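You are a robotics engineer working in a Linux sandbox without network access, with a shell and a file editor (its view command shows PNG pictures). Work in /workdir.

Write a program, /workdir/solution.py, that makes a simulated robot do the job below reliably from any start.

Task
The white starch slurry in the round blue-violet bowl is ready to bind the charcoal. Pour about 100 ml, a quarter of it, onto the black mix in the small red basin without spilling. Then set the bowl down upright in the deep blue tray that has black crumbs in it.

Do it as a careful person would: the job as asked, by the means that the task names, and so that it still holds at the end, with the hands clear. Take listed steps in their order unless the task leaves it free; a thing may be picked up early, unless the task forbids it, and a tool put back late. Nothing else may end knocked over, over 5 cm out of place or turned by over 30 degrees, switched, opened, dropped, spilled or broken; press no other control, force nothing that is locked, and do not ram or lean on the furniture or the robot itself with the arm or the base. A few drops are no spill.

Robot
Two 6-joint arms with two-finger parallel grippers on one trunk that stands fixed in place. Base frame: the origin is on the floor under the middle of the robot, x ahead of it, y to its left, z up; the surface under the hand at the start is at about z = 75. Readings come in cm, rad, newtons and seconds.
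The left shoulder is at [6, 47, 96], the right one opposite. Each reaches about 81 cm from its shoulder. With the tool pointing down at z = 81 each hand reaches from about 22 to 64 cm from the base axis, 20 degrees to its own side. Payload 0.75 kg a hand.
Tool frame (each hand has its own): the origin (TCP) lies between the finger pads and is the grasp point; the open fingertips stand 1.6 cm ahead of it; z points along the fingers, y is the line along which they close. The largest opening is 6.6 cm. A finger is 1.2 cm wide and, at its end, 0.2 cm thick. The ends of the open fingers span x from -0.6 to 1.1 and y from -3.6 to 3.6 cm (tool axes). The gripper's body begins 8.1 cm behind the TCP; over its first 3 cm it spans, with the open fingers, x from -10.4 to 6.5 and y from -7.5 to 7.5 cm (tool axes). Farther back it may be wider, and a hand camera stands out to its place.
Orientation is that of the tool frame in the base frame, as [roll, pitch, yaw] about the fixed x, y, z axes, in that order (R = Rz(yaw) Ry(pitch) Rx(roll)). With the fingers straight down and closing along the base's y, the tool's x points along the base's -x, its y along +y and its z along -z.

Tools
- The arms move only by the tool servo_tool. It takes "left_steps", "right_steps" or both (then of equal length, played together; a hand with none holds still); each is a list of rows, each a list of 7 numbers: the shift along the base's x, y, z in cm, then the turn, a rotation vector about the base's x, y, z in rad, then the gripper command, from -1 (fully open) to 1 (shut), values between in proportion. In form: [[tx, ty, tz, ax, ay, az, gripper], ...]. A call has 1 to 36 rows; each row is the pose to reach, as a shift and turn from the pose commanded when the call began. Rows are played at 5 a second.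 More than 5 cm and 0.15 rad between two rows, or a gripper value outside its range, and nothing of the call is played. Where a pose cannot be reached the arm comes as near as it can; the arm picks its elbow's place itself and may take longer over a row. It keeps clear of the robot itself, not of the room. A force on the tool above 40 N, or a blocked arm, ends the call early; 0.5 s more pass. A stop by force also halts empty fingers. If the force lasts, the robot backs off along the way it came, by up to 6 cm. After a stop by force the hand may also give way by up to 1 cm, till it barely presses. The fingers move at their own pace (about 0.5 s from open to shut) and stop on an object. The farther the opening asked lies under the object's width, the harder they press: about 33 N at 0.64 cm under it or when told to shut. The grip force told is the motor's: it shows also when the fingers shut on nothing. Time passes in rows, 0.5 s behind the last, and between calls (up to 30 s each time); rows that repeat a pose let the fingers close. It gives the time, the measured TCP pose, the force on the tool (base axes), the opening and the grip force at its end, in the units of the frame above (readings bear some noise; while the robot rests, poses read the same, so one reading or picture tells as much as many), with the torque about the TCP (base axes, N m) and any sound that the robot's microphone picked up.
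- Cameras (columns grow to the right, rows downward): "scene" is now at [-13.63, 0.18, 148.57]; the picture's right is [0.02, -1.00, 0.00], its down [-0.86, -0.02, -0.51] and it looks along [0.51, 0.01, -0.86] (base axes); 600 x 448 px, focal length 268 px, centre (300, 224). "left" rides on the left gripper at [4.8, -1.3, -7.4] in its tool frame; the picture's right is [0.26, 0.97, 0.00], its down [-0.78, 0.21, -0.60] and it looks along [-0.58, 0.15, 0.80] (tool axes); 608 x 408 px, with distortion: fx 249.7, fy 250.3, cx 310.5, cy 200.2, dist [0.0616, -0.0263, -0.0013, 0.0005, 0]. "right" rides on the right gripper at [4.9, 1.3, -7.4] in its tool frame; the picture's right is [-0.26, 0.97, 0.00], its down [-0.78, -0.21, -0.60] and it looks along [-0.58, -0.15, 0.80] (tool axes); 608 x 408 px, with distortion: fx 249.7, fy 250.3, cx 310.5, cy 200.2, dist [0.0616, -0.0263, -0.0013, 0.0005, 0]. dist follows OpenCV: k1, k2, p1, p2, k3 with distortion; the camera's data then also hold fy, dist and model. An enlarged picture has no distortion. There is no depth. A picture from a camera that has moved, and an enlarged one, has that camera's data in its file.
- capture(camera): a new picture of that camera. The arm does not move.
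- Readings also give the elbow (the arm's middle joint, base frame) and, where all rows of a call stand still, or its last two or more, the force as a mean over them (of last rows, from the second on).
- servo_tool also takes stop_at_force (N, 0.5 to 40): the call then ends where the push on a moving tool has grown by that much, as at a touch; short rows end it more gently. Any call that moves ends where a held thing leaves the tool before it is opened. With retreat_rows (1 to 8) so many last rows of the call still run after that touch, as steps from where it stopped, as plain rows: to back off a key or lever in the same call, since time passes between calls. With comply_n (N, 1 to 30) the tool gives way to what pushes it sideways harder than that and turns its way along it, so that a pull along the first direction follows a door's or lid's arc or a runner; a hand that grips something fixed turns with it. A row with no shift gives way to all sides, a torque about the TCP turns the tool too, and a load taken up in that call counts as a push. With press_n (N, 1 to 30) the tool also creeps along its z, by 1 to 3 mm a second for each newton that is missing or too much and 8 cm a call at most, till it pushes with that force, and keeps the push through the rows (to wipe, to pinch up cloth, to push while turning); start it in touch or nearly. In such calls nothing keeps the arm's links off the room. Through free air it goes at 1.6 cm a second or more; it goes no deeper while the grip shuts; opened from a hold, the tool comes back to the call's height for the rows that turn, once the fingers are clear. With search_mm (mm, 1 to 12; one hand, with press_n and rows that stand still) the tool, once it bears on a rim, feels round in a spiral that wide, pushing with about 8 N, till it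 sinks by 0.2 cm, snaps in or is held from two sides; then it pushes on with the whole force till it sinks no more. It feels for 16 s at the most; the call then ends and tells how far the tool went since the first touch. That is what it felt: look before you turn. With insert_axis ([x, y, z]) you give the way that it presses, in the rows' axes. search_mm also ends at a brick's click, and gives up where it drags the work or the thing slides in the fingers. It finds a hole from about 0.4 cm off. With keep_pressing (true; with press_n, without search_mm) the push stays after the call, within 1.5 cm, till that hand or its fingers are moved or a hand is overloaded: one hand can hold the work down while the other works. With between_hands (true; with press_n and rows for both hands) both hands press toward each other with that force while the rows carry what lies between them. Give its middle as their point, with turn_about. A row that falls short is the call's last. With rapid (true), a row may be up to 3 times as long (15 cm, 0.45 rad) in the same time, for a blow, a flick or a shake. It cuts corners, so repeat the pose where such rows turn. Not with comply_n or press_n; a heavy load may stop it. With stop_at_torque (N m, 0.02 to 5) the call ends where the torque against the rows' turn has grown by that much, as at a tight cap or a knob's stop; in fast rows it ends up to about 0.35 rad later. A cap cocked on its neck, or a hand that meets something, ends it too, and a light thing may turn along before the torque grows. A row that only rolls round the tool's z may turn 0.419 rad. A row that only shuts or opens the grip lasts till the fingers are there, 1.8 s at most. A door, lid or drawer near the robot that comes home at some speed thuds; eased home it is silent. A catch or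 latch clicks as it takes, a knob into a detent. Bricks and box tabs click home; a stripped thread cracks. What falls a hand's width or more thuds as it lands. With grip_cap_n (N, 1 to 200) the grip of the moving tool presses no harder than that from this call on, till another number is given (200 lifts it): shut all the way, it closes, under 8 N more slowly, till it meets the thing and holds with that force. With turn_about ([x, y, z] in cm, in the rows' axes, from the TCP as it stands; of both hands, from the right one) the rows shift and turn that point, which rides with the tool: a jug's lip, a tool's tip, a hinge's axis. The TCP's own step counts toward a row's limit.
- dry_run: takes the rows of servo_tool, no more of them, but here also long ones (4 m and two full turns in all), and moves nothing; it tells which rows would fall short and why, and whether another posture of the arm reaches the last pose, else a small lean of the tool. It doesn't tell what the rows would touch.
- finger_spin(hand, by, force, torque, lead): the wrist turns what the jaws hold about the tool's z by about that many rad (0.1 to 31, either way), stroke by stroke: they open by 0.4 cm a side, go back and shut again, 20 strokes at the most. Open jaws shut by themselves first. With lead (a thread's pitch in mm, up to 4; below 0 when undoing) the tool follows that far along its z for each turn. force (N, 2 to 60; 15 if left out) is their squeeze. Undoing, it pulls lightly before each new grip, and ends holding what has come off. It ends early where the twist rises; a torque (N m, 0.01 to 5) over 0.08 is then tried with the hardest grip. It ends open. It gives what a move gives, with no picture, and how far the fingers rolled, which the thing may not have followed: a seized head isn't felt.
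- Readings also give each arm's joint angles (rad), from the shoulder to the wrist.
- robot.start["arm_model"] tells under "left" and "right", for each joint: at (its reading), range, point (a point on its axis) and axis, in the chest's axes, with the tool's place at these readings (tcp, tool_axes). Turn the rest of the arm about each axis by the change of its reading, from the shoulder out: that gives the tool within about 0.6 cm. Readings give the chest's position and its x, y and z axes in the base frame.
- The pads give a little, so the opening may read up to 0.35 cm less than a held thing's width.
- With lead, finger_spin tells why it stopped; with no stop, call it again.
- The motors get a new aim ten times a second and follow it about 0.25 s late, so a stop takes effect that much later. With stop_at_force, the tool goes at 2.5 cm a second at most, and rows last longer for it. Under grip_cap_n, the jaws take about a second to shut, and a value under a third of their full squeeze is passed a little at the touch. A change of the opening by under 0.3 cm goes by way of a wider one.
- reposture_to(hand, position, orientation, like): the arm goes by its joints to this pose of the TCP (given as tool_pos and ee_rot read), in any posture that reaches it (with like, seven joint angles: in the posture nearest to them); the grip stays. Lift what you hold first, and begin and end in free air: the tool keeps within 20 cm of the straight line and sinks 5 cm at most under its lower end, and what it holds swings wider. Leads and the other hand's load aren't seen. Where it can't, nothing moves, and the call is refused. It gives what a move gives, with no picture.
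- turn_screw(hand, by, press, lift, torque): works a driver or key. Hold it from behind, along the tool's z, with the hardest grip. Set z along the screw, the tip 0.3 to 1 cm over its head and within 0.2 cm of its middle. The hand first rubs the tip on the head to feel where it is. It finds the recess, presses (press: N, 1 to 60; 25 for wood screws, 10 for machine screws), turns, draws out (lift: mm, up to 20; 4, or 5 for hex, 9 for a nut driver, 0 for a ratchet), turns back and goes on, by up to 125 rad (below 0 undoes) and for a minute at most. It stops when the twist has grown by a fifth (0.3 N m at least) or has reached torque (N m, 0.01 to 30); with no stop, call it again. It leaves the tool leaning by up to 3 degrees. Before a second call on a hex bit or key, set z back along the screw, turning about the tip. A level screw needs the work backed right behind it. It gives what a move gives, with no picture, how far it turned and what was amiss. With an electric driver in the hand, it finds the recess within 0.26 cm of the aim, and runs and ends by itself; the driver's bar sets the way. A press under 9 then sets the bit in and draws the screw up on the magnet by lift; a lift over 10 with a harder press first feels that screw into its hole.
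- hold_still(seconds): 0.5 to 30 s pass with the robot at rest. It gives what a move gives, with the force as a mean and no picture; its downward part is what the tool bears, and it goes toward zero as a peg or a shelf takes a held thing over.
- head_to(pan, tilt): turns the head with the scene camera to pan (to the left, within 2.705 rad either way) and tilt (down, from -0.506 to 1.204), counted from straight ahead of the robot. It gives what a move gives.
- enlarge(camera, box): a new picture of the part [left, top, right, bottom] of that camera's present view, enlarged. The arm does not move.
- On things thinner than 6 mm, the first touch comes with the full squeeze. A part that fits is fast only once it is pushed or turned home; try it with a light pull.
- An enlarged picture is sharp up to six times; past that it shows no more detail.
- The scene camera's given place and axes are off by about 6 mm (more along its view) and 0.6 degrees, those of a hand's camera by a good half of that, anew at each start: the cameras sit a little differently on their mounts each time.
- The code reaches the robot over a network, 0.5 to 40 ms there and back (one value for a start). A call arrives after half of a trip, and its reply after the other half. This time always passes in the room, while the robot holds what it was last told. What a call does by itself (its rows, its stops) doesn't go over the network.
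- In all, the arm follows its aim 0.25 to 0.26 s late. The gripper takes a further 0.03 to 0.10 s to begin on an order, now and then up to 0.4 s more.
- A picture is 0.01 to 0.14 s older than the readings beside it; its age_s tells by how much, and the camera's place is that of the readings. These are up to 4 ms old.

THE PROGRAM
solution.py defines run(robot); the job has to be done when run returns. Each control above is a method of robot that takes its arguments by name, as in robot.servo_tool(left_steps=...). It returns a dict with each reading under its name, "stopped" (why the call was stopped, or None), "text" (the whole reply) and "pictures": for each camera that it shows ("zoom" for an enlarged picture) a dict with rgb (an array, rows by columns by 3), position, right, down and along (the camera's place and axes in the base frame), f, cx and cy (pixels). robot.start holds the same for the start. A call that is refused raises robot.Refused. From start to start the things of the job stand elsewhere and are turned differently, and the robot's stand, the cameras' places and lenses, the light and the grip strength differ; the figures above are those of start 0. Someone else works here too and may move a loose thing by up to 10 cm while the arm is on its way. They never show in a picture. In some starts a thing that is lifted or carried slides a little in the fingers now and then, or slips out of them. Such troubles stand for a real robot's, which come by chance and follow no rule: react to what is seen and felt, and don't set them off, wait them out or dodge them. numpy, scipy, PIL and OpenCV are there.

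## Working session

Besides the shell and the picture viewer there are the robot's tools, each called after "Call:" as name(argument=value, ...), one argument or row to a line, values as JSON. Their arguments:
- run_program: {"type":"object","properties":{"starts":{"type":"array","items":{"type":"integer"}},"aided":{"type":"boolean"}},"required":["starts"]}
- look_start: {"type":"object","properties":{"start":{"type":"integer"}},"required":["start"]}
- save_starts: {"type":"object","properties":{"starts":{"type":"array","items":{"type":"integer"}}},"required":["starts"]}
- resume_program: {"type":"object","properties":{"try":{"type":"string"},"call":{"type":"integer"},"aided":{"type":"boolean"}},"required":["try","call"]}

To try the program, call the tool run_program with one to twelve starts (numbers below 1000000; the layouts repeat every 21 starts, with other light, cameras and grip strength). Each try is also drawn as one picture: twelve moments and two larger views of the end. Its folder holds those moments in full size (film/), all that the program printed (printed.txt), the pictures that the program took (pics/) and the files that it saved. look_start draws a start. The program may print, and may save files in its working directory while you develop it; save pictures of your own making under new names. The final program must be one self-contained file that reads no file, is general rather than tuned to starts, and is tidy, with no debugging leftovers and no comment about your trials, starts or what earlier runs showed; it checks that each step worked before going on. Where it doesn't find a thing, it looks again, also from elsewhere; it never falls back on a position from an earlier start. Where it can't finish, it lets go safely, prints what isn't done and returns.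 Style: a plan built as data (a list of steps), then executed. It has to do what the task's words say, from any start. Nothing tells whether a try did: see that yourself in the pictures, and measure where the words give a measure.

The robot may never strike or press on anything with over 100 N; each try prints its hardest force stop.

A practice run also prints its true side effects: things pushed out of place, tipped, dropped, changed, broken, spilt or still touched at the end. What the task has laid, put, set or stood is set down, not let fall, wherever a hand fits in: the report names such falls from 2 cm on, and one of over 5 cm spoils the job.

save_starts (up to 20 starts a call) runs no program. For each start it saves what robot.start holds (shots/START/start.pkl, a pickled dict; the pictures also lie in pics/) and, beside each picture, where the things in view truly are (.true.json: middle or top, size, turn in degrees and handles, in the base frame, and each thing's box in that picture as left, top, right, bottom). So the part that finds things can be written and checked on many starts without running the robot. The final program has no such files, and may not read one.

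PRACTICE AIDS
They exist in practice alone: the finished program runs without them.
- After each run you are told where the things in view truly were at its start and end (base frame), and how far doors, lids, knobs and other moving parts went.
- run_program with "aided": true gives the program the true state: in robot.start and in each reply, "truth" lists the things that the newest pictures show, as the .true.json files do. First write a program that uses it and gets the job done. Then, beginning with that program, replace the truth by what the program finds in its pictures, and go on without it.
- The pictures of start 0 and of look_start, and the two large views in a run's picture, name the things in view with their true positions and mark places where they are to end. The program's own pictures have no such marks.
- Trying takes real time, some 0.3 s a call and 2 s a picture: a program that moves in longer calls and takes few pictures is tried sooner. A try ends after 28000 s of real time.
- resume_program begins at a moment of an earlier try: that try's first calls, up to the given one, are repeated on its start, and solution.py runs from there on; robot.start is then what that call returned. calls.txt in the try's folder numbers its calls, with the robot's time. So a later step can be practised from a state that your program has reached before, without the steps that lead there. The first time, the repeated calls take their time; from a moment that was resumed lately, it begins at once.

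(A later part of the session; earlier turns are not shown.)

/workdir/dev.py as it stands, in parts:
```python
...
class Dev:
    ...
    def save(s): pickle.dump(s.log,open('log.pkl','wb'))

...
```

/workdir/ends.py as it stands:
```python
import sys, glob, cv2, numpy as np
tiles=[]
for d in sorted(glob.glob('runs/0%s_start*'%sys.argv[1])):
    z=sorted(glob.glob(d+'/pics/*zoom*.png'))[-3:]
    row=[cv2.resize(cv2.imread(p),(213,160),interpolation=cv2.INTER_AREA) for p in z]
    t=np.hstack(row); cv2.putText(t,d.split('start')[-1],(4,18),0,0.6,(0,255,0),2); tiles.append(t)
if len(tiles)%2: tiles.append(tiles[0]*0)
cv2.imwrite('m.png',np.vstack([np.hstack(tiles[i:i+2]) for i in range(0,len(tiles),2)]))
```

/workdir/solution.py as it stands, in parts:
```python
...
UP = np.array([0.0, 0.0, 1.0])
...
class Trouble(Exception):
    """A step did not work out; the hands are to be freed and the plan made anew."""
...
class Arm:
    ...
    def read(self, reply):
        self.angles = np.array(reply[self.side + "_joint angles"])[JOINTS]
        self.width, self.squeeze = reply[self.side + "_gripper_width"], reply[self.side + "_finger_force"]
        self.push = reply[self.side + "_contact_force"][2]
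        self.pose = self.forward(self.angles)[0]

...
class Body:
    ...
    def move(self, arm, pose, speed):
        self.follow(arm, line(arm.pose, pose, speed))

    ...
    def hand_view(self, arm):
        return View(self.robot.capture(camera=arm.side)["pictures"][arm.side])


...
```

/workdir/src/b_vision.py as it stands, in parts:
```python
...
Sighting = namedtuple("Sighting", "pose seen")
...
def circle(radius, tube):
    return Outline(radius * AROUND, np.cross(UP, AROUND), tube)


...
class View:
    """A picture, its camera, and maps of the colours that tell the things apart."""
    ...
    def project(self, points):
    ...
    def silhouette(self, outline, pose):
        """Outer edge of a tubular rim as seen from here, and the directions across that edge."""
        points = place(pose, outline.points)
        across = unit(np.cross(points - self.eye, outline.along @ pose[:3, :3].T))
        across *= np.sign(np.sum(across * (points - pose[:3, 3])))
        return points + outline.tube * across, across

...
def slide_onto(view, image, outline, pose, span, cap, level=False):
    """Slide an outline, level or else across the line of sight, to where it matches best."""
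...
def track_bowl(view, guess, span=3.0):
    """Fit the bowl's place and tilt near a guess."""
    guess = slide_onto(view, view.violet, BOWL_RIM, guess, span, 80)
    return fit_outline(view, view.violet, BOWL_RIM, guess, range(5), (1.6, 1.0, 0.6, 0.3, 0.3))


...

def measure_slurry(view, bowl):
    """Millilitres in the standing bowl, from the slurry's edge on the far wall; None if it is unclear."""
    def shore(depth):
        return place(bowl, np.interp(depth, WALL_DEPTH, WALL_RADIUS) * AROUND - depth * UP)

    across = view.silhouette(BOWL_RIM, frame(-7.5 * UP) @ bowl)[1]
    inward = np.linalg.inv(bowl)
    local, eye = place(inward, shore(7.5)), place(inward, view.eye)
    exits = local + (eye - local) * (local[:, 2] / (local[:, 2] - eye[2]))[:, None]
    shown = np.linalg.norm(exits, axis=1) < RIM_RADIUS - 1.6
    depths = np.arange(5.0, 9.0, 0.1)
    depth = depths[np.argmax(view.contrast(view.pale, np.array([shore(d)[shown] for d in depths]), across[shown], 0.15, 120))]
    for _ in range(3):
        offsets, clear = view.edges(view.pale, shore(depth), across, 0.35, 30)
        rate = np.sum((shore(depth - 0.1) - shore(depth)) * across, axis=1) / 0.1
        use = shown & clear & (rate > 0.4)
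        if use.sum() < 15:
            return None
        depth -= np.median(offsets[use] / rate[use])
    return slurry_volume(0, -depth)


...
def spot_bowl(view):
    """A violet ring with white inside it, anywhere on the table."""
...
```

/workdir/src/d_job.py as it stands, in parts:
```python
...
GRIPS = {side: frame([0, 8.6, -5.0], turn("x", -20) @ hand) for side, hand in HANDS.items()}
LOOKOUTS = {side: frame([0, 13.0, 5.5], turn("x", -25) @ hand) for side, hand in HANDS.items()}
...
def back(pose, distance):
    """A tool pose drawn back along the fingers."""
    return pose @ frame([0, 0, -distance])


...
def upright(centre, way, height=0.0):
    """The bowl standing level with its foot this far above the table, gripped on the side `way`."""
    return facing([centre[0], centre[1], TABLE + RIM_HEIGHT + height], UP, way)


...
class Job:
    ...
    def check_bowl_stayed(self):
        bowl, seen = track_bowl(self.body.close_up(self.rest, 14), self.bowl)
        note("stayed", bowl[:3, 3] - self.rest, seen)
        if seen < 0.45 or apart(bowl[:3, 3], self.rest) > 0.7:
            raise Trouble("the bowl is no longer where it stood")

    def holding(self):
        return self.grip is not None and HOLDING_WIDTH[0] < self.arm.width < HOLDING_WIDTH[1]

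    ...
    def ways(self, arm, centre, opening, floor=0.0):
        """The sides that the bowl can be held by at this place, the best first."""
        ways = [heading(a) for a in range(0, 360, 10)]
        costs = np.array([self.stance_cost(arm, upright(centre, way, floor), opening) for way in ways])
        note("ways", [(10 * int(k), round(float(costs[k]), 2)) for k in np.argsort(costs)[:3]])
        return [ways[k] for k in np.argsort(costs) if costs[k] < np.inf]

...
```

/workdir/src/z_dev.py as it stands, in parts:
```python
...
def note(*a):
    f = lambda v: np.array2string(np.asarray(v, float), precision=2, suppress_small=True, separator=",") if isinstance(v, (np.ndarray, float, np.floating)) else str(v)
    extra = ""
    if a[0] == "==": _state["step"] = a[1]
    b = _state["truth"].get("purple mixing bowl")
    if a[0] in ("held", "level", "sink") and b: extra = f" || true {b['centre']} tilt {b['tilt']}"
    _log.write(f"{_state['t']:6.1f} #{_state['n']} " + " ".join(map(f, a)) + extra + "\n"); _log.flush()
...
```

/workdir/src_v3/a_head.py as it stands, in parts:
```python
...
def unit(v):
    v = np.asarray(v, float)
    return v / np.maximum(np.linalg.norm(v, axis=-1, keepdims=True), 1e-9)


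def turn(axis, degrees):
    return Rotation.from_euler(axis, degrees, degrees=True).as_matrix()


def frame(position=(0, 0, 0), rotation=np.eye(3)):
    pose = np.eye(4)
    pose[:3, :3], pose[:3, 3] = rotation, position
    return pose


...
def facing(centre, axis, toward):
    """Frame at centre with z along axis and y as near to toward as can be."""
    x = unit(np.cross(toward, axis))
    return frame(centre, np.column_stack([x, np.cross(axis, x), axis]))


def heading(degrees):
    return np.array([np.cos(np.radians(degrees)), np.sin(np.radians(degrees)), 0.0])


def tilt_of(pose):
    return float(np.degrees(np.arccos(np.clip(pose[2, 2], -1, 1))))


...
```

```bash
cd /workdir && cp solution.py final_v3.py && python3 ends.py 30 && cd runs/030_start130 && head -75 calls.txt | cut -c1-200 && ls pics | grep -v json | head -80
```

```text
1 7.8 s servo_tool
2 10.5 s servo_tool
3 11.5 s head_to
4 11.5 s capture
5 11.5 s enlarge
6 11.6 s capture
7 11.6 s enlarge
8 11.6 s capture
9 11.9 s enlarge
10 19.8 s servo_tool
11 21.3 s servo_tool
12 23.3 s servo_tool
13 23.3 s enlarge
14 23.3 s capture
15 25.1 s servo_tool
16 28.2 s servo_tool
17 35.9 s servo_tool
18 36.8 s servo_tool
19 37.8 s head_to
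20 37.8 s capture
21 37.9 s enlarge
22 37.9 s capture
23 38.0 s enlarge
24 38.0 s capture
25 38.3 s enlarge
26 46.3 s servo_tool
27 48.0 s servo_tool
28 49.9 s servo_tool
29 49.9 s enlarge
30 50.0 s capture
31 51.7 s servo_tool
32 54.9 s servo_tool
33 62.6 s servo_tool
34 63.5 s servo_tool
35 64.5 s head_to
36 64.5 s capture
37 64.5 s enlarge
38 64.6 s capture
39 64.6 s enlarge
40 64.6 s capture
41 64.9 s enlarge
42 72.8 s servo_tool
43 74.3 s servo_tool
44 76.3 s servo_tool
45 76.3 s enlarge
46 76.3 s capture
47 78.7 s servo_tool
48 78.7 s enlarge
49 81.8 s servo_tool
50 83.6 s servo_tool
51 86.3 s servo_tool
52 86.3 s enlarge
53 87.8 s servo_tool
54 89.2 s servo_tool
55 90.8 s servo_tool
56 92.3 s servo_tool
57 94.2 s servo_tool
58 97.3 s servo_tool
59 99.8 s servo_tool
60 107.6 s servo_tool
61 108.9 s servo_tool
62 109.9 s head_to
63 109.9 s capture
64 109.9 s enlarge
65 110.0 s capture
66 110.0 s enlarge
67 110.1 s capture
68 110.3 s enlarge
69 118.3 s servo_tool
70 120.2 s servo_tool
71 122.4 s servo_tool
72 122.4 s enlarge
73 122.4 s capture
74 124.3 s servo_tool
75 124.4 s enlarge
000_left.png
000_right.png
000_scene.png
005_scene.png
006_zoom.png
007_scene.png
008_zoom.png
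009_scene.png
010_zoom.png
015_zoom.png
016_left.png
024_scene.png
025_zoom.png
026_scene.png
027_zoom.png
028_scene.png
029_zoom.png
034_zoom.png
035_left.png
043_scene.png
044_zoom.png
045_scene.png
046_zoom.png
047_scene.png
048_zoom.png
053_zoom.png
054_left.png
057_zoom.png
062_zoom.png
076_scene.png
077_zoom.png
078_scene.png
079_zoom.png
080_scene.png
081_zoom.png
086_zoom.png
087_left.png
089_zoom.png
094_zoom.png
096_zoom.png
097_scene.png
098_zoom.png
100_zoom.png
102_zoom.png
104_zoom.png
124_scene.png
125_zoom.png
126_scene.png
127_zoom.png
128_scene.png
129_zoom.png
134_zoom.png
135_left.png
137_zoom.png
142_zoom.png
143_scene.png
144_zoom.png
145_scene.png
146_zoom.png
148_zoom.png
150_zoom.png
151_scene.png
152_zoom.png
154_zoom.png
156_zoom.png
158_zoom.png
160_zoom.png
163_zoom.png
165_zoom.png
167_zoom.png
169_zoom.png
171_zoom.png
174_zoom.png
176_zoom.png
177_zoom.png
179_zoom.png
180_zoom.png
182_zoom.png
185_zoom.png
187_zoom.png
```

View /workdir/runs/030_start130/film.png

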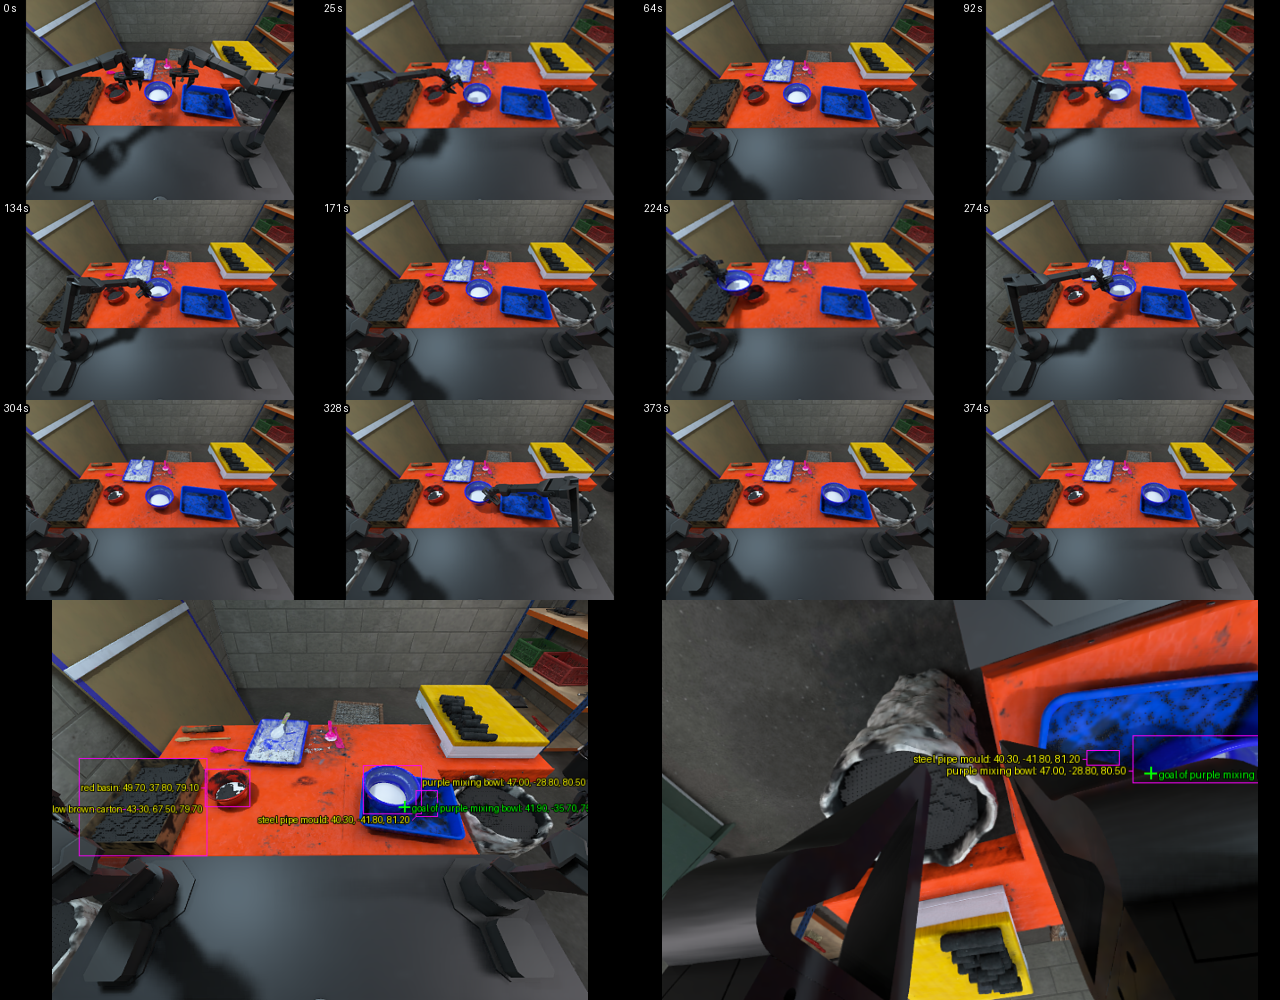

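```bash
cd /workdir && cat runs/030_start130/pics/016_left.json | head -50; cat > hv.py <<'E'
import sys, json, glob, cv2, numpy as np
import solution as S
def load(p):
    d=json.load(open(p[:-4]+'.json')); d['rgb']=cv2.imread(p)[...,::-1]; return d
E
python3 - <<'E'
import cv2, numpy as np
d='/workdir/runs/030_start130/pics/'
ims=[cv2.resize(cv2.imread(d+n),(608,408)) for n in ('016_left.png','035_left.png','054_left.png','087_left.png','057_zoom.png','062_zoom.png')]
cv2.imwrite('/workdir/m2.png',np.vstack([np.hstack(ims[i:i+2]) for i in (0,2,4)]))
E
```

```text
{"position": [38.33, 16.24, 97.71], "right": [-0.4045, 0.8141, -0.4167], "down": [0.6842, 0.5718, 0.4528], "along": [0.6068, -0.102, -0.7883], "f": 249.7, "cx": 310.5, "cy": 200.2, "fy": 250.3, "dist": [0.0616, -0.0263, -0.0013, 0.0005, 0], "model": "radial", "age_s": 0.026}
```

View /workdir/m2.png

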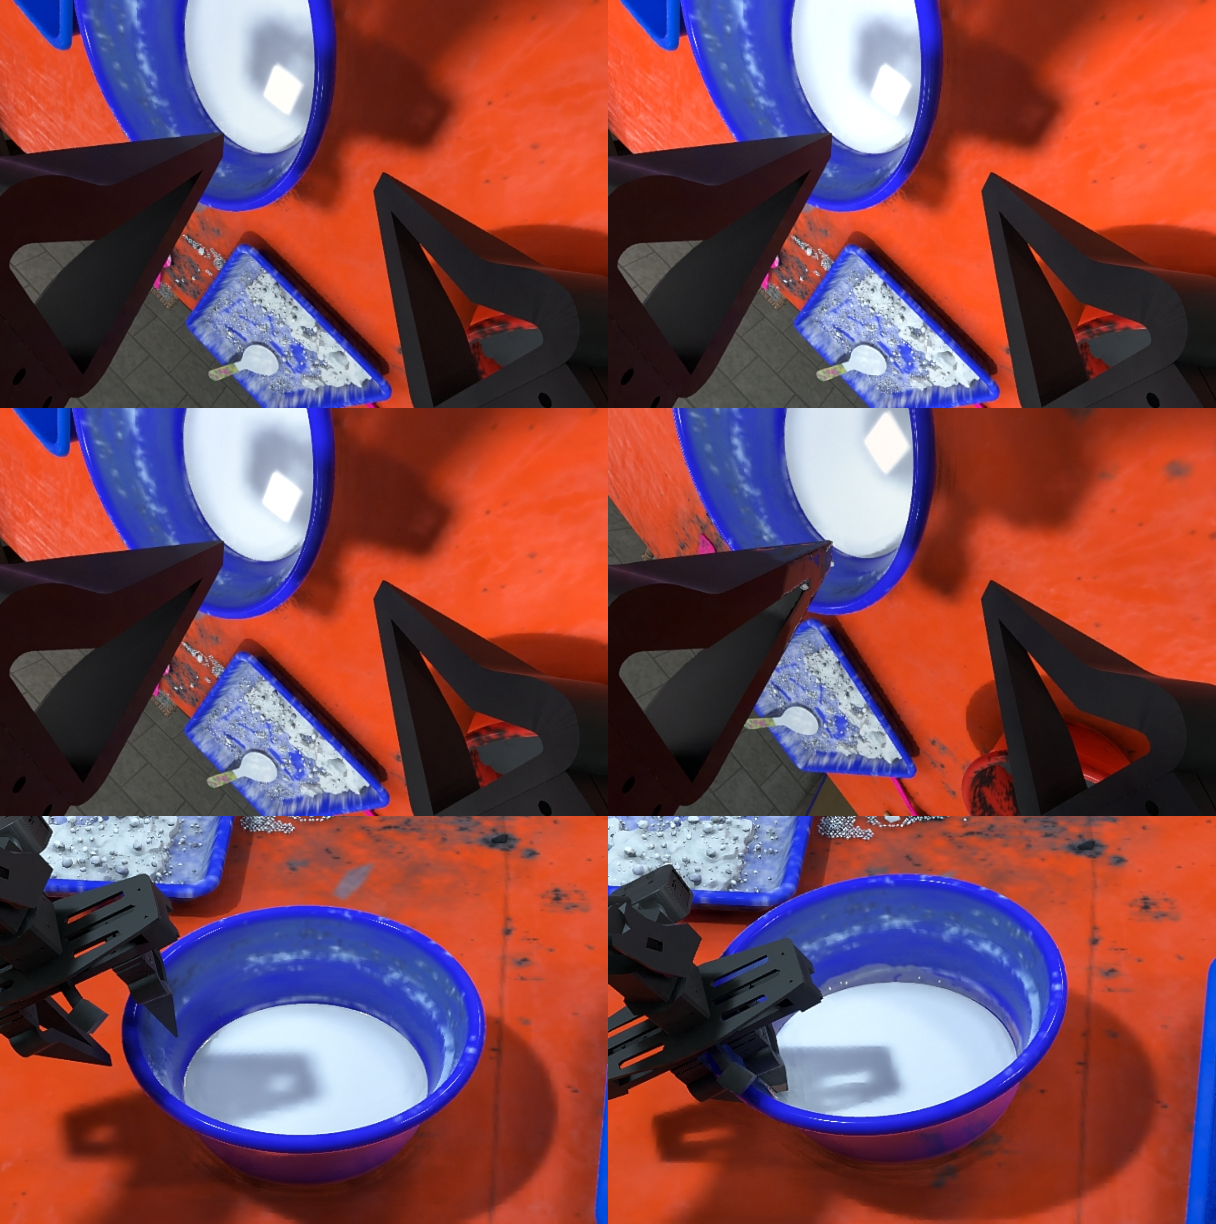

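```bash
cd /workdir && cat > hv1.py <<'E'
from hv import *
d='runs/030_start130/pics/'
tiles=[]
for n in ('016_left.png','035_left.png','054_left.png'):
    p=load(d+n); v=S.View(p)
    guess=S.facing([47.0,2.0,S.TABLE+S.RIM_HEIGHT],S.UP,S.unit((v.eye-[47,2,0])*[1,1,0]))
    slid=S.slide_onto(v,v.violet,S.BOWL_RIM,guess,4.5,80)
    near,seen=S.track_bowl(v,guess,4.5)
    print(n,'slid',slid[:3,3].round(2),'fit',near[:3,3].round(2),'tilt',round(S.tilt_of(near),1),'seen',round(seen,2))
    im=np.ascontiguousarray(p['rgb'][...,::-1])
    for pose,c in ((guess,(0,255,255)),(slid,(255,255,0)),(near,(0,255,0))):
        for u in v.project(v.silhouette(S.BOWL_RIM,pose)[0]): cv2.circle(im,(int(u[0]),int(u[1])),1,c,-1)
    tiles.append(im)
tiles.append(cv2.cvtColor(np.clip(v.violet,0,255).astype(np.uint8),cv2.COLOR_GRAY2BGR))
cv2.imwrite('m2.png',np.vstack([np.hstack(tiles[:2]),np.hstack(tiles[2:])]))
E
python3 hv1.py
```

```text
016_left.png slid [46.06  1.92 84.25] fit [45.94  2.11 83.5 ] tilt 4.5 seen 0.48
035_left.png slid [46.07  1.92 84.24] fit [45.96  2.09 83.49] tilt 4.5 seen 0.45
054_left.png slid [46.06  1.91 84.25] fit [46.01  2.1  83.45] tilt 4.4 seen 0.47
```

View /workdir/m2.png

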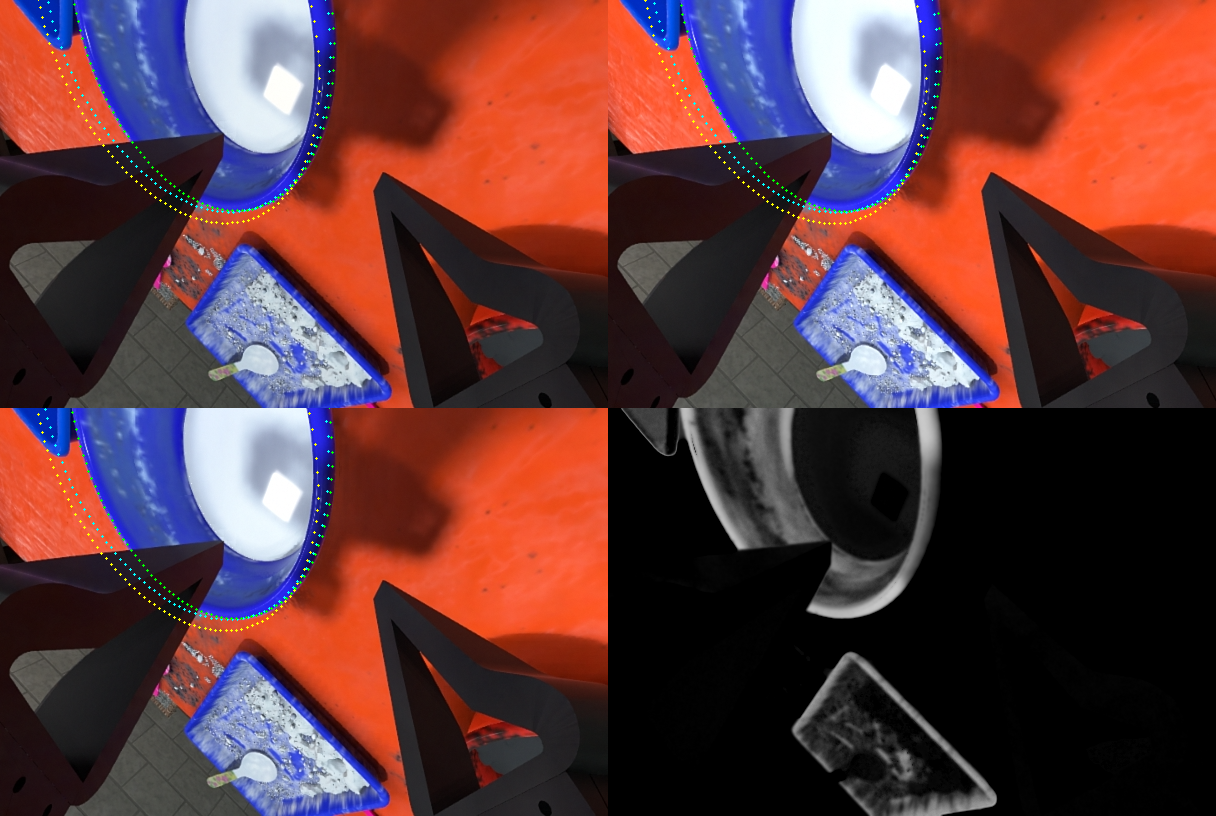

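```bash
cd /workdir && cat > hv2.py <<'E'
from hv import *
d='runs/030_start130/pics/'
g=S.spot_bowl(S.View(load(d+'005_scene.png'))); z=S.View(load(d+'006_zoom.png'))
b,seen=S.track_bowl(z,g.pose); print('scene',b[:3,3].round(2),S.tilt_of(b),seen)
true=S.upright(b[:3,3],b[:3,1]); mount=np.linalg.inv(z.camera)@true@np.linalg.inv(b)@z.camera
tiles=[]
for n,zn,sn in (('016_left.png',None,None),('035_left.png','025_zoom.png','024_scene.png'),('054_left.png','044_zoom.png','043_scene.png')):
    rest=true[:3,3]
    if zn:
        g=S.spot_bowl(S.View(load(d+sn),mount)); rest=S.track_bowl(S.View(load(d+zn),mount),g.pose).pose[:3,3]
    p=load(d+n); v=S.View(p)
    for a in (120,130):
        guess=S.facing(rest,S.UP,S.heading(a))
        slid=S.slide_onto(v,v.violet,S.BOWL_RIM,guess,4.5,80)
        near,seen=S.track_bowl(v,guess,4.5)
        print(n,a,rest.round(2),'slid',slid[:3,3].round(2),'fit',near[:3,3].round(2),'tilt',round(S.tilt_of(near),1),'seen',round(seen,2))
    im=np.ascontiguousarray(p['rgb'][...,::-1])
    for pose,c in ((guess,(0,255,255)),(slid,(255,255,0)),(near,(0,255,0))):
        for u in v.project(v.silhouette(S.BOWL_RIM,pose)[0]): cv2.circle(im,(int(u[0]),int(u[1])),1,c,-1)
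    tiles.append(im)
tiles.append(tiles[0]*0)
cv2.imwrite('m2.png',np.vstack([np.hstack(tiles[:2]),np.hstack(tiles[2:])]))
E
python3 hv2.py
```

```text
scene [45.89  2.51 84.4 ] 0.31384885331979906 1.0
016_left.png 120 [45.89  2.51 84.78] slid [45.44  2.06 84.99] fit [47.05  1.83 82.36] tilt 3.5 seen 0.26
016_left.png 130 [45.89  2.51 84.78] slid [45.44  2.06 84.99] fit [49.74  0.92 79.68] tilt 6.9 seen 0.24
035_left.png 120 [45.85  2.51 84.8 ] slid [45.4   2.06 85.01] fit [48.74  1.21 80.27] tilt 6.3 seen 0.23
035_left.png 130 [45.85  2.51 84.8 ] slid [45.4   2.06 85.01] fit [51.96  0.18 77.21] tilt 12.3 seen 0.12
054_left.png 120 [45.86  2.51 84.8 ] slid [45.4   2.06 85.01] fit [37.15  5.04 94.28] tilt 27.3 seen 0.16
054_left.png 130 [45.86  2.51 84.8 ] slid [45.4   2.06 85.01] fit [51.06  0.54 79.55] tilt 6.9 seen 0.15
```

View /workdir/m2.png

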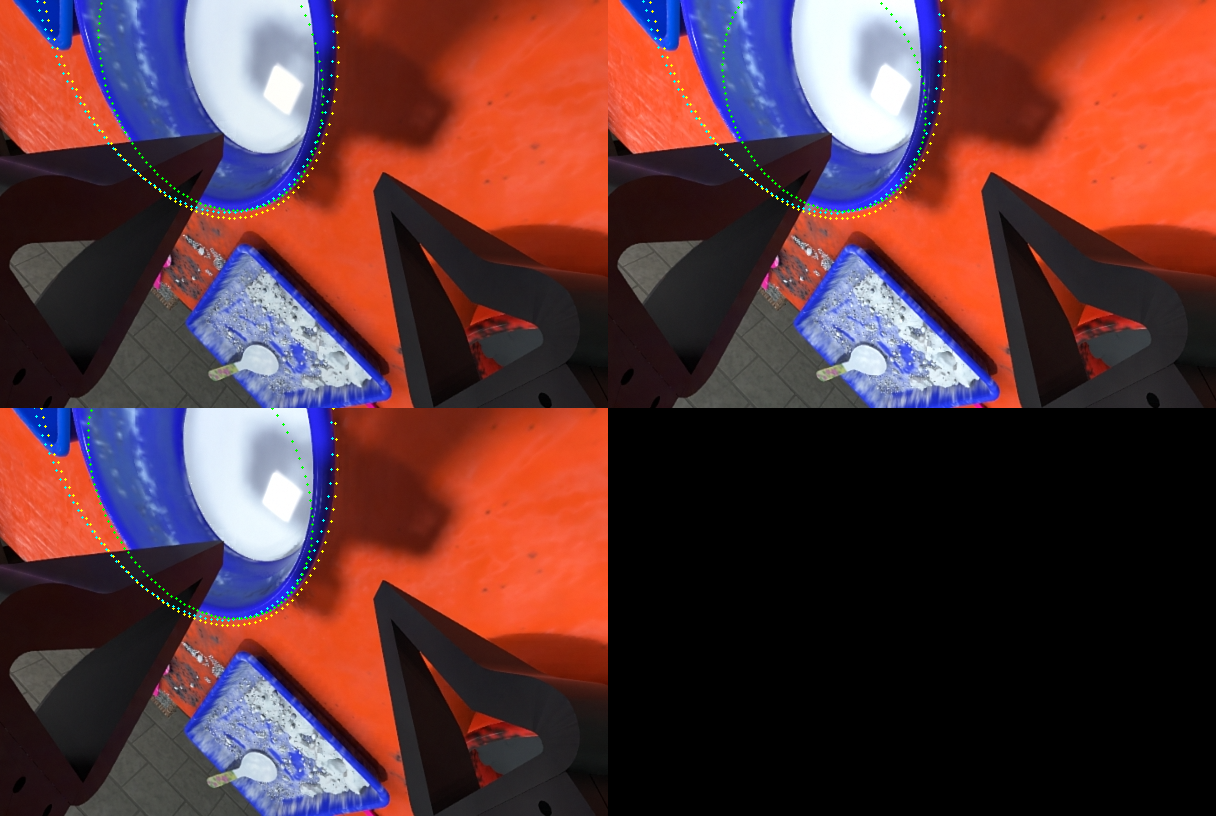

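```bash
cd /workdir && nproc && cat > hv3.py <<'E'
from hv import *
import time, pickle
from multiprocessing import Pool
CAM={'left':([4.8,-1.3,-7.4],[0.26,0.97,0],[-0.78,0.21,-0.6],[-0.58,0.15,0.8]),'right':([4.9,1.3,-7.4],[-0.26,0.97,0],[-0.78,-0.21,-0.6],[-0.58,-0.15,0.8])}
def guess_of(v,side):
    c=CAM[side]; m=S.frame(c[0],S.Rotation.from_matrix(np.array(c[1:])).as_matrix().T)
    b=v.camera@np.linalg.inv(m)@np.linalg.inv(S.LOOKOUTS[side])
    return S.upright(b[:3,3],b[:3,1]),b
def files():
    out=[]
    for r in ('018','019','020','025','029','030'):
        for s in ('left','right'):
            out+=[(p,s) for p in sorted(glob.glob(f'runs/{r}_start*/pics/*_{s}.png')) if not p.split('/')[-1].startswith('000')]
    return out
def multi(v,g):
    return [S.track_bowl(v,g@S.frame([0,0,z],S.turn('xy',[a,b])),4.5) for z in (0,-1.5,1.5) for a,b in ((0,0),(5,0),(-5,0),(0,5),(0,-5))]
def work(a):
    p,s=a; cv2.setNumThreads(1); v=S.View(load(p)); g,b=guess_of(v,s)
    t=time.process_time(); m=multi(v,g); t=time.process_time()-t
    return p,s,g,b,m,t
if __name__=='__main__':
    R=Pool(4).map(work,files()); pickle.dump(R,open('hv3.pkl','wb'))
    print(len(R),'pictures; time',np.mean([r[5] for r in R]))
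    first=np.array([r[4][0].seen for r in R]); best=np.array([max(x.seen for x in r[4]) for r in R])
    print('first',np.percentile(first,[0,1,2,5,10,50,90,100]).round(2)); print('best',np.percentile(best,[0,1,2,5,10,50,90,100]).round(2))
    for p,s,g,b,m,t in R:
        B=max(m,key=lambda x:x.seen); G=S.GRIPS[s]
        tool=lambda x:(S.facing(x.pose[:3,3],x.pose[:3,2],g[:3,1])@G)[:3,3]
        e=np.linalg.norm(tool(m[0])-tool(B))
        if e>0.35 or B.seen<0.4 or m[0].seen<0.36: print(p[5:],'first %.2f best %.2f err %.2f'%(m[0].seen,B.seen,e),'tilt %.1f'%S.tilt_of(B.pose),(np.linalg.inv(g)@B.pose)[:3,3].round(1))
E
OMP_NUM_THREADS=1 OPENBLAS_NUM_THREADS=1 python3 hv3.py
```

```text
2
121 pictures; time 0.2667423353801653
first [0.   0.28 0.3  0.37 0.38 0.42 0.46 0.52]
best [0.29 0.32 0.35 0.38 0.39 0.42 0.47 0.52]
020_start105/pics/084_left.png first 0.39 best 0.39 err 0.00 tilt 1.2 [-1.1  0.8 -0. ]
020_start107/pics/139_right.png first 0.38 best 0.39 err 0.03 tilt 0.9 [ 0.4 -0.3  0.9]
020_start109/pics/138_right.png first 0.39 best 0.39 err 0.00 tilt 3.9 [0.7 0.2 1.4]
020_start110/pics/136_right.png first 0.38 best 0.39 err 0.06 tilt 2.4 [-0.9 -0.9  1.3]
025_start53/pics/016_left.png first 0.37 best 0.38 err 0.06 tilt 3.5 [ 0.1 -0.1  0.7]
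025_start57/pics/017_left.png first 0.38 best 0.38 err 0.00 tilt 2.7 [ 0.1 -0.9  0.5]
025_start59/pics/135_right.png first 0.36 best 0.37 err 0.10 tilt 3.8 [ 1.2 -0.5  1.8]
029_start113/pics/016_left.png first 0.37 best 0.38 err 0.00 tilt 1.4 [-1.  -0.9  0.1]
029_start116/pics/016_left.png first 0.37 best 0.37 err 0.00 tilt 3.1 [ 1.1 -0.9  1.4]
029_start119/pics/016_left.png first 0.38 best 0.38 err 0.05 tilt 2.4 [-1.3  0.5  1.6]
029_start112/pics/141_right.png first 0.29 best 0.29 err 0.00 tilt 2.8 [-0.5 -1.1  1.5]
029_start120/pics/182_right.png first 0.34 best 0.34 err 0.00 tilt 2.3 [ 0.5 -0.7  1.2]
030_start126/pics/016_left.png first 0.39 best 0.39 err 0.00 tilt 1.6 [-0.9 -0.1  0.2]
030_start130/pics/016_left.png first 0.28 best 0.47 err 6.64 tilt 4.5 [ 0.2 -0.2 -1.3]
030_start130/pics/035_left.png first 0.00 best 0.47 err 7.98 tilt 4.5 [ 0.3 -0.3 -1.3]
030_start129/pics/144_right.png first 0.39 best 0.39 err 0.00 tilt 3.5 [ 1.1 -0.3 -1.1]
030_start131/pics/136_right.png first 0.37 best 0.38 err 0.04 tilt 2.8 [-0.4  0.1  1.1]
030_start133/pics/139_right.png first 0.31 best 0.32 err 0.06 tilt 3.2 [-0.5 -0.3  1.3]
```

```bash
cd /workdir && cat > hv4.py <<'E'
from hv3 import *
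R=pickle.load(open('hv3.pkl','rb'))
def work2(k):
    p,s,g,b,m,t=R[k]; cv2.setNumThreads(1); v=S.View(load(p)); B=max(m,key=lambda x:x.seen); G=S.GRIPS[s]
    rng=np.random.default_rng(k); out=[]
    tool=lambda x:(S.facing(x.pose[:3,3],x.pose[:3,2],g[:3,1])@G)[:3,3]
    for _ in range(6):
        gg=g@S.frame(rng.normal(0,0.9,3),S.Rotation.from_rotvec(np.radians(rng.normal(0,2.5,3))).as_matrix())
        mm=multi(v,gg)
        out.append([(x.seen,np.linalg.norm(tool(x)-tool(B)),S.tilt_of(x.pose),np.linalg.norm(x.pose[:3,3]-gg[:3,3])) for x in mm])
    return np.array(out)
if __name__=='__main__':
    A=np.array(Pool(2).map(work2,range(len(R)))); np.save('hv4.npy',A)
    A2=A.reshape(-1,15,4)
    for name,idx in (('single',[0]),('heights',[0,5,10]),('tilts',[0,1,2,3,4]),('h+x',[0,1,2,5,6,7,10,11,12]),('all',list(range(15)))):
        X=A2[:,idx]; b=X[np.arange(len(X)),X[:,:,0].argmax(1)]
        acc=(b[:,0]>=0.25)&(b[:,2]<12)
        print(name,'rejected',(~acc).sum(),'accepted with err>0.8',(acc&(b[:,1]>0.8)).sum(),'err>0.4',(acc&(b[:,1]>0.4)).sum(),'of',len(X), 'worst',b[acc,1].max().round(2))
    bad=A2[A2[...,1]>1.0]; print('bad fits seen pct',np.percentile(bad[:,0],[50,90,99,100]).round(2))
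    tiles=[]
    for p,s,g,b,m,t in R:
        B=max(m,key=lambda x:x.seen)
        if B.seen<0.375:
            d=load(p); v=S.View(d); im=np.ascontiguousarray(d['rgb'][...,::-1])
            for u in v.project(v.silhouette(S.BOWL_RIM,B.pose)[0]): cv2.circle(im,(int(u[0]),int(u[1])),1,(0,255,0),-1)
            cv2.putText(im,p[5:],(4,400),0,0.5,(0,255,0),1); tiles.append(im)
    tiles=tiles[:6]+[tiles[0]*0]*(6-len(tiles[:6]))
    cv2.imwrite('m2.png',np.vstack([np.hstack(tiles[i:i+2]) for i in (0,2,4)]))
E
OMP_NUM_THREADS=1 OPENBLAS_NUM_THREADS=1 python3 hv4.py
```

```text
single rejected 7 accepted with err>0.8 9 err>0.4 12 of 726 worst 4.26
heights rejected 2 accepted with err>0.8 1 err>0.4 2 of 726 worst 3.49
tilts rejected 1 accepted with err>0.8 0 err>0.4 0 of 726 worst 0.27
h+x rejected 0 accepted with err>0.8 0 err>0.4 0 of 726 worst 0.27
all rejected 0 accepted with err>0.8 0 err>0.4 0 of 726 worst 0.27
bad fits seen pct [0.28 0.32 0.37 0.38]
```

View /workdir/m2.png

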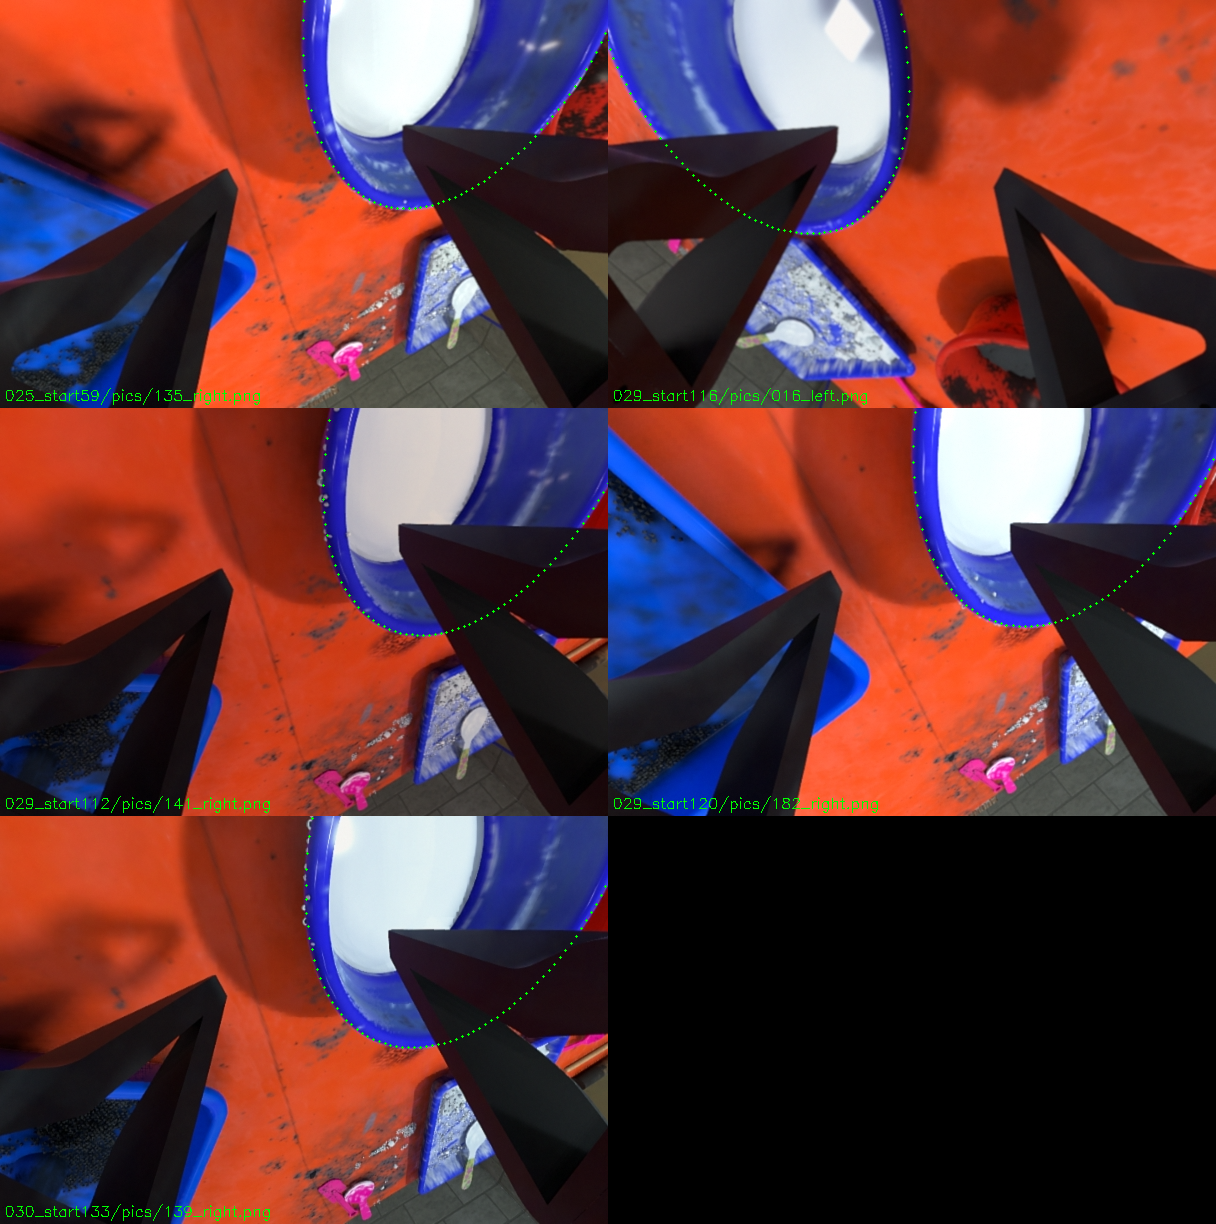

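```bash
cd /workdir && rm -rf src_v4 && cp -r src src_v4 && grep -n -A32 "def take(self" src/d_job.py && grep -n -A14 "def way_out" src/e_plan.py && cat build.sh
```

```text
318:    def take(self, side):
319-        """Bring the open fingers over the rim, line them up by the hand's camera and shut them."""
320-        arm, body, grip = self.body.arms[side], self.body, GRIPS[side]
321-        ways = self.ways(arm, self.rest, AJAR)
322-        if not ways:
323-            raise Trouble(f"the {side} hand can't get at the bowl")
324-        bowl = facing(self.rest, UP, ways[0])
325-        self.arm, arm.opening = arm, WIDEST
326-        body.swing({arm: arm.posture(raised(back(bowl @ grip, 5), 12))})
327-        body.move(arm, bowl @ LOOKOUTS[side], 10)
328-        self.check_bowl_stayed()
329-        near, seen = track_bowl(body.hand_view(arm), bowl, 4.5)
330-        note("hand sees", near[:3, 3] - bowl[:3, 3], np.degrees(near[:2, 2]), seen)
331-        if seen < 0.25 or tilt_of(near) > 12:
332-            raise Trouble("the hand's camera does not find the bowl")
333-        tool = facing(near[:3, 3], near[:3, 2], ways[0]) @ grip
334-        arm.opening = AJAR
335-        body.move(arm, back(tool, 8.2), 8)
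336-        self.check_bowl_stayed()
337-        body.move(arm, tool, 5)
338-        body.move(arm, tool, 5)
339-        body.set_fingers(arm, 2.0, 0, 0)
340-        self.grip, self.pinch = grip, (arm.width, arm.squeeze)
341-        self.see_held_bowl()
342-        if arm.width > RIM_WIDTH or tilt_of(self.bowl) > 6:
343-            raise Trouble("the fingers sit badly on the wall")
344-        arm.offset = difference(self.bowl @ grip, arm.pose)[0]
345-
346-    def draw_near(self):
347-        """A bowl that stands too far out for the shoulder to lift is first drawn nearer along the table."""
348-        note("burden", self.arm.burden(self.arm.angles, self.bowl))
349-        if self.arm.burden(self.arm.angles, self.bowl) < MOST_BURDEN - 0.3:
350-            return
34:def way_out(job, failures):
35-    """The steps that free the hands, after so many plans in a row have failed."""
36-    if job.arm is None:
37-        return LOOK
38-    job.mind_basin()
39-    if not job.holding() or failures > 5:
40-        return LET_GO
41-    if job.landing() is not None:
42-        return LOWER
43-    if failures > 3:
44-        return RETREAT
45-    return PUT_IN_TRAY if job.arm.side == "right" and failures < 3 else PUT_BACK
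46-
47-
48-def report(job):
cat src/a_head.py src/b_vision.py src/c_robot.py src/d_job.py src/e_plan.py $1 src/z_dev.py > solution.py
python3 -c "import ast;ast.parse(open('solution.py').read())"
```

```bash
cd /workdir && python3 - <<'E'
def sub(p,old,new):
    s=open(p).read(); assert s.count(old)==1,(p,old); open(p,'w').write(s.replace(old,new))
sub('src/b_vision.py','''def measure_slurry(view, bowl):''','''def sight_bowl(view, guess):
    """Fit the bowl where only a part of its rim shows: the best fit from several heights and leans about a guess."""
    starts = [frame(height * UP, turn("xy", lean))
              for height in (0, -1.5, 1.5) for lean in ((0, 0), (5, 0), (-5, 0), (0, 5), (0, -5))]
    return max((track_bowl(view, guess @ start, 4.5) for start in starts), key=lambda sighting: sighting.seen)


def measure_slurry(view, bowl):''')
sub('src/d_job.py','''        body.move(arm, bowl @ LOOKOUTS[side], 10)
        self.check_bowl_stayed()
        near, seen = track_bowl(body.hand_view(arm), bowl, 4.5)
        note("hand sees", near[:3, 3] - bowl[:3, 3], np.degrees(near[:2, 2]), seen)
        if seen < 0.25 or tilt_of(near) > 12:
            raise Trouble("the hand's camera does not find the bowl")
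        tool = facing(near[:3, 3], near[:3, 2], ways[0]) @ grip
''','''        tool = self.look_from_hand(bowl) @ grip
''')
sub('src/d_job.py','''    def take(self, side):
''','''    def look_from_hand(self, bowl):
        """The bowl's pose by the hand's camera, which takes out the arm's own errors; if need be, from farther off."""
        for distance in (0, 3, 6):
            self.body.move(self.arm, back(bowl @ LOOKOUTS[self.arm.side], distance), 10)
            self.check_bowl_stayed()
            near, seen = sight_bowl(self.body.hand_view(self.arm), bowl)
            note("hand sees", distance, near[:3, 3] - bowl[:3, 3], np.degrees(near[:2, 2]), seen)
            if seen > 0.28 and tilt_of(near) < 12 and np.linalg.norm(near[:3, 3] - bowl[:3, 3]) < 6:
                return facing(near[:3, 3], near[:3, 2], bowl[:3, 1])
        raise Trouble("the hand's camera does not find the bowl")

    def take(self, side):
''')
sub('src/e_plan.py','if not job.holding() or failures > 5:','if not job.holding() or job.arm.load is None or failures > 5:')
E
python3 - <<'E'
import pickle,numpy as np,sys
sys.path.insert(0,'/workdir')
R=pickle.load(open('/workdir/hv3.pkl','rb'))
import solution as S
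d=[np.linalg.norm(max(r[4],key=lambda x:x.seen).pose[:3,3]-r[2][:3,3]) for r in R]; t=[S.tilt_of(max(r[4],key=lambda x:x.seen).pose) for r in R]
print('offset',np.percentile(d,[50,90,99,100]).round(1),'tilt',np.percentile(t,[50,90,99,100]).round(1))
E
cat src/z_dev.py | head -60
```

```text
offset [1.3 2.  2.9 3.1] tilt [2.4 4.3 6.9 7. ]


# ---- development harness
import pickle as _pk, traceback as _tb, builtins as _bi
_log = open("notes.txt", "w")
_state = dict(t=0.0, n=0, truth={}, pics=[])
def note(*a):
    f = lambda v: np.array2string(np.asarray(v, float), precision=2, suppress_small=True, separator=",") if isinstance(v, (np.ndarray, float, np.floating)) else str(v)
    extra = ""
    if a[0] == "==": _state["step"] = a[1]
    b = _state["truth"].get("purple mixing bowl")
    if a[0] in ("held", "level", "sink") and b: extra = f" || true {b['centre']} tilt {b['tilt']}"
    _log.write(f"{_state['t']:6.1f} #{_state['n']} " + " ".join(map(f, a)) + extra + "\n"); _log.flush()
class _Spy:
    def __init__(s, r): s._r = r; s.start = r.start; s.Refused = r.Refused
    def __getattr__(s, k):
        def call(**kw):
            o = getattr(s._r, k)(**kw); _state["n"] += 1; _state["t"] = o.get("time_s", _state["t"])
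            for t in o.get("truth") or []: _state["truth"][t["name"]] = t
            if o.get("stopped"): note("STOPPED", o["stopped"])
            if "sound" in o.get("text", "") or "heard" in o.get("text", ""): note("SOUND", [l for l in o["text"].splitlines() if "sound" in l or "heard" in l])
            for c, p in o.get("pictures", {}).items(): _state["pics"].append(dict(n=_state["n"], t=_state["t"], cam=c, pic=p, truth=o.get("truth")))
            return o
        return call
_J = []
note_cost = []
_moved = Arm.moved
def _spy_moved(s, command, reply):
    before = s.angles.copy(); _moved(s, command, reply); p = s.side + "_"
    _J.append(dict(n=_state["n"], t=reply["time_s"], side=s.side, before=before, q=s.angles.copy(), cmd=np.array(command), lead=s.lead.copy(), F=reply[p + "contact_force"], T=reply[p + "wrist_torque"], w=s.width, ff=reply[p + "finger_force"], opening=s.opening, stopped=reply["stopped"], bowl=_state["truth"].get("purple mixing bowl"), step=_state.get("step")))
    if s.opening == 0 and reply[p + "finger_force"] < 16: note("WEAK", reply[p + "finger_force"], s.width)
Arm.moved = _spy_moved
_run = run
def run(robot):
    try: _run(_Spy(robot))
    except Exception: note(_tb.format_exc()); print("CRASH", _tb.format_exc().splitlines()[-1])
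    _pk.dump(dict(J=_J, start={k: v for k, v in robot.start.items() if k != "pictures"}), open("joints.pkl", "wb"))
```

```bash
cd /workdir && cat > x_far.py <<'E'

_sight, _looks = sight_bowl, [0]
def sight_bowl(view, guess):
    _looks[0] += 1
    s = _sight(view, guess)
    note("would see", s.pose[:3, 3] - guess[:3, 3], s.seen)
    return s if _looks[0] % 3 == 0 else Sighting(s.pose, 0.0)
E
sh build.sh x_far.py
```

```text
(no output)
```

Call:
run_program(
  starts=[130,116,112],
  aided=true,
)

```text
start 130: the program ran to its end; ended at 221 s after 189 calls; force stops 0; side effects: none; picture: runs/031_start130/film.png
truly, at the start (base frame, cm): purple mixing bowl middle [47.0, 2.0, 80.1], turned 90.0 degrees; red basin middle [49.7, 37.8, 79.1], turned -53.0 degrees; blue tray top [41.9, -35.7, 75.4], turned 79.0 degrees; deep blue tray middle [41.9, -35.7, 78.0], turned 79.0 degrees; steel pipe mould middle [40.3, -41.8, 81.2], turned -178.0 degrees
truly, at the end (base frame, cm): purple mixing bowl middle [47.1, -29.1, 80.5], turned 141.0 degrees; red basin middle [49.7, 37.8, 79.1], turned -53.0 degrees; blue tray top [41.9, -35.7, 75.4], turned 80.0 degrees; steel pipe mould middle [40.3, -41.8, 81.2], turned -178.0 degrees; low brown carton middle [43.3, 67.5, 79.7], turned 90.0 degrees
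Done: about 87 ml poured, and the bowl stands in the tray.

start 116: the program ran to its end; ended at 224 s after 192 calls; force stops 0; side effects: none; picture: runs/031_start116/film.png
truly, at the start (base frame, cm): purple mixing bowl middle [52.9, -3.8, 80.1], turned 180.0 degrees; red basin middle [56.0, 30.6, 79.1], turned 129.0 degrees; blue tray top [49.0, -46.1, 75.4], turned 154.0 degrees; deep blue tray middle [49.0, -46.1, 78.0], turned 154.0 degrees; steel pipe mould middle [54.4, -49.3, 81.2], turned -104.0 degrees
truly, at the end (base frame, cm): purple mixing bowl middle [43.5, -39.3, 80.5], turned 176.0 degrees; red basin middle [56.0, 30.6, 79.1], turned 129.0 degrees; blue tray top [49.0, -46.1, 75.4], turned 154.0 degrees; low brown carton middle [48.3, 62.5, 79.7], turned 90.0 degrees
Done: about 106 ml poured, and the bowl stands in the tray.

start 112: the program ran to its end; ended at 217 s after 185 calls; force stops 0; side effects: none; picture: runs/031_start112/film.png
truly, at the start (base frame, cm): purple mixing bowl middle [38.8, 6.4, 80.1], turned -2.0 degrees; red basin middle [49.4, 35.4, 79.1], turned -10.0 degrees; blue tray top [46.0, -38.5, 75.4], turned -131.0 degrees; steel pipe mould middle [50.4, -34.0, 81.2], turned -28.0 degrees; deep blue tray middle [46.0, -38.5, 78.0], turned -131.0 degrees
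truly, at the end (base frame, cm): purple mixing bowl middle [38.4, -42.5, 80.5], turned 35.0 degrees; red basin middle [49.4, 35.4, 79.1], turned -10.0 degrees; blue tray top [46.0, -38.5, 75.4], turned -131.0 degrees; low brown carton middle [43.3, 67.5, 79.7], turned 90.0 degrees
Done: about 99 ml poured, and the bowl stands in the tray.
```

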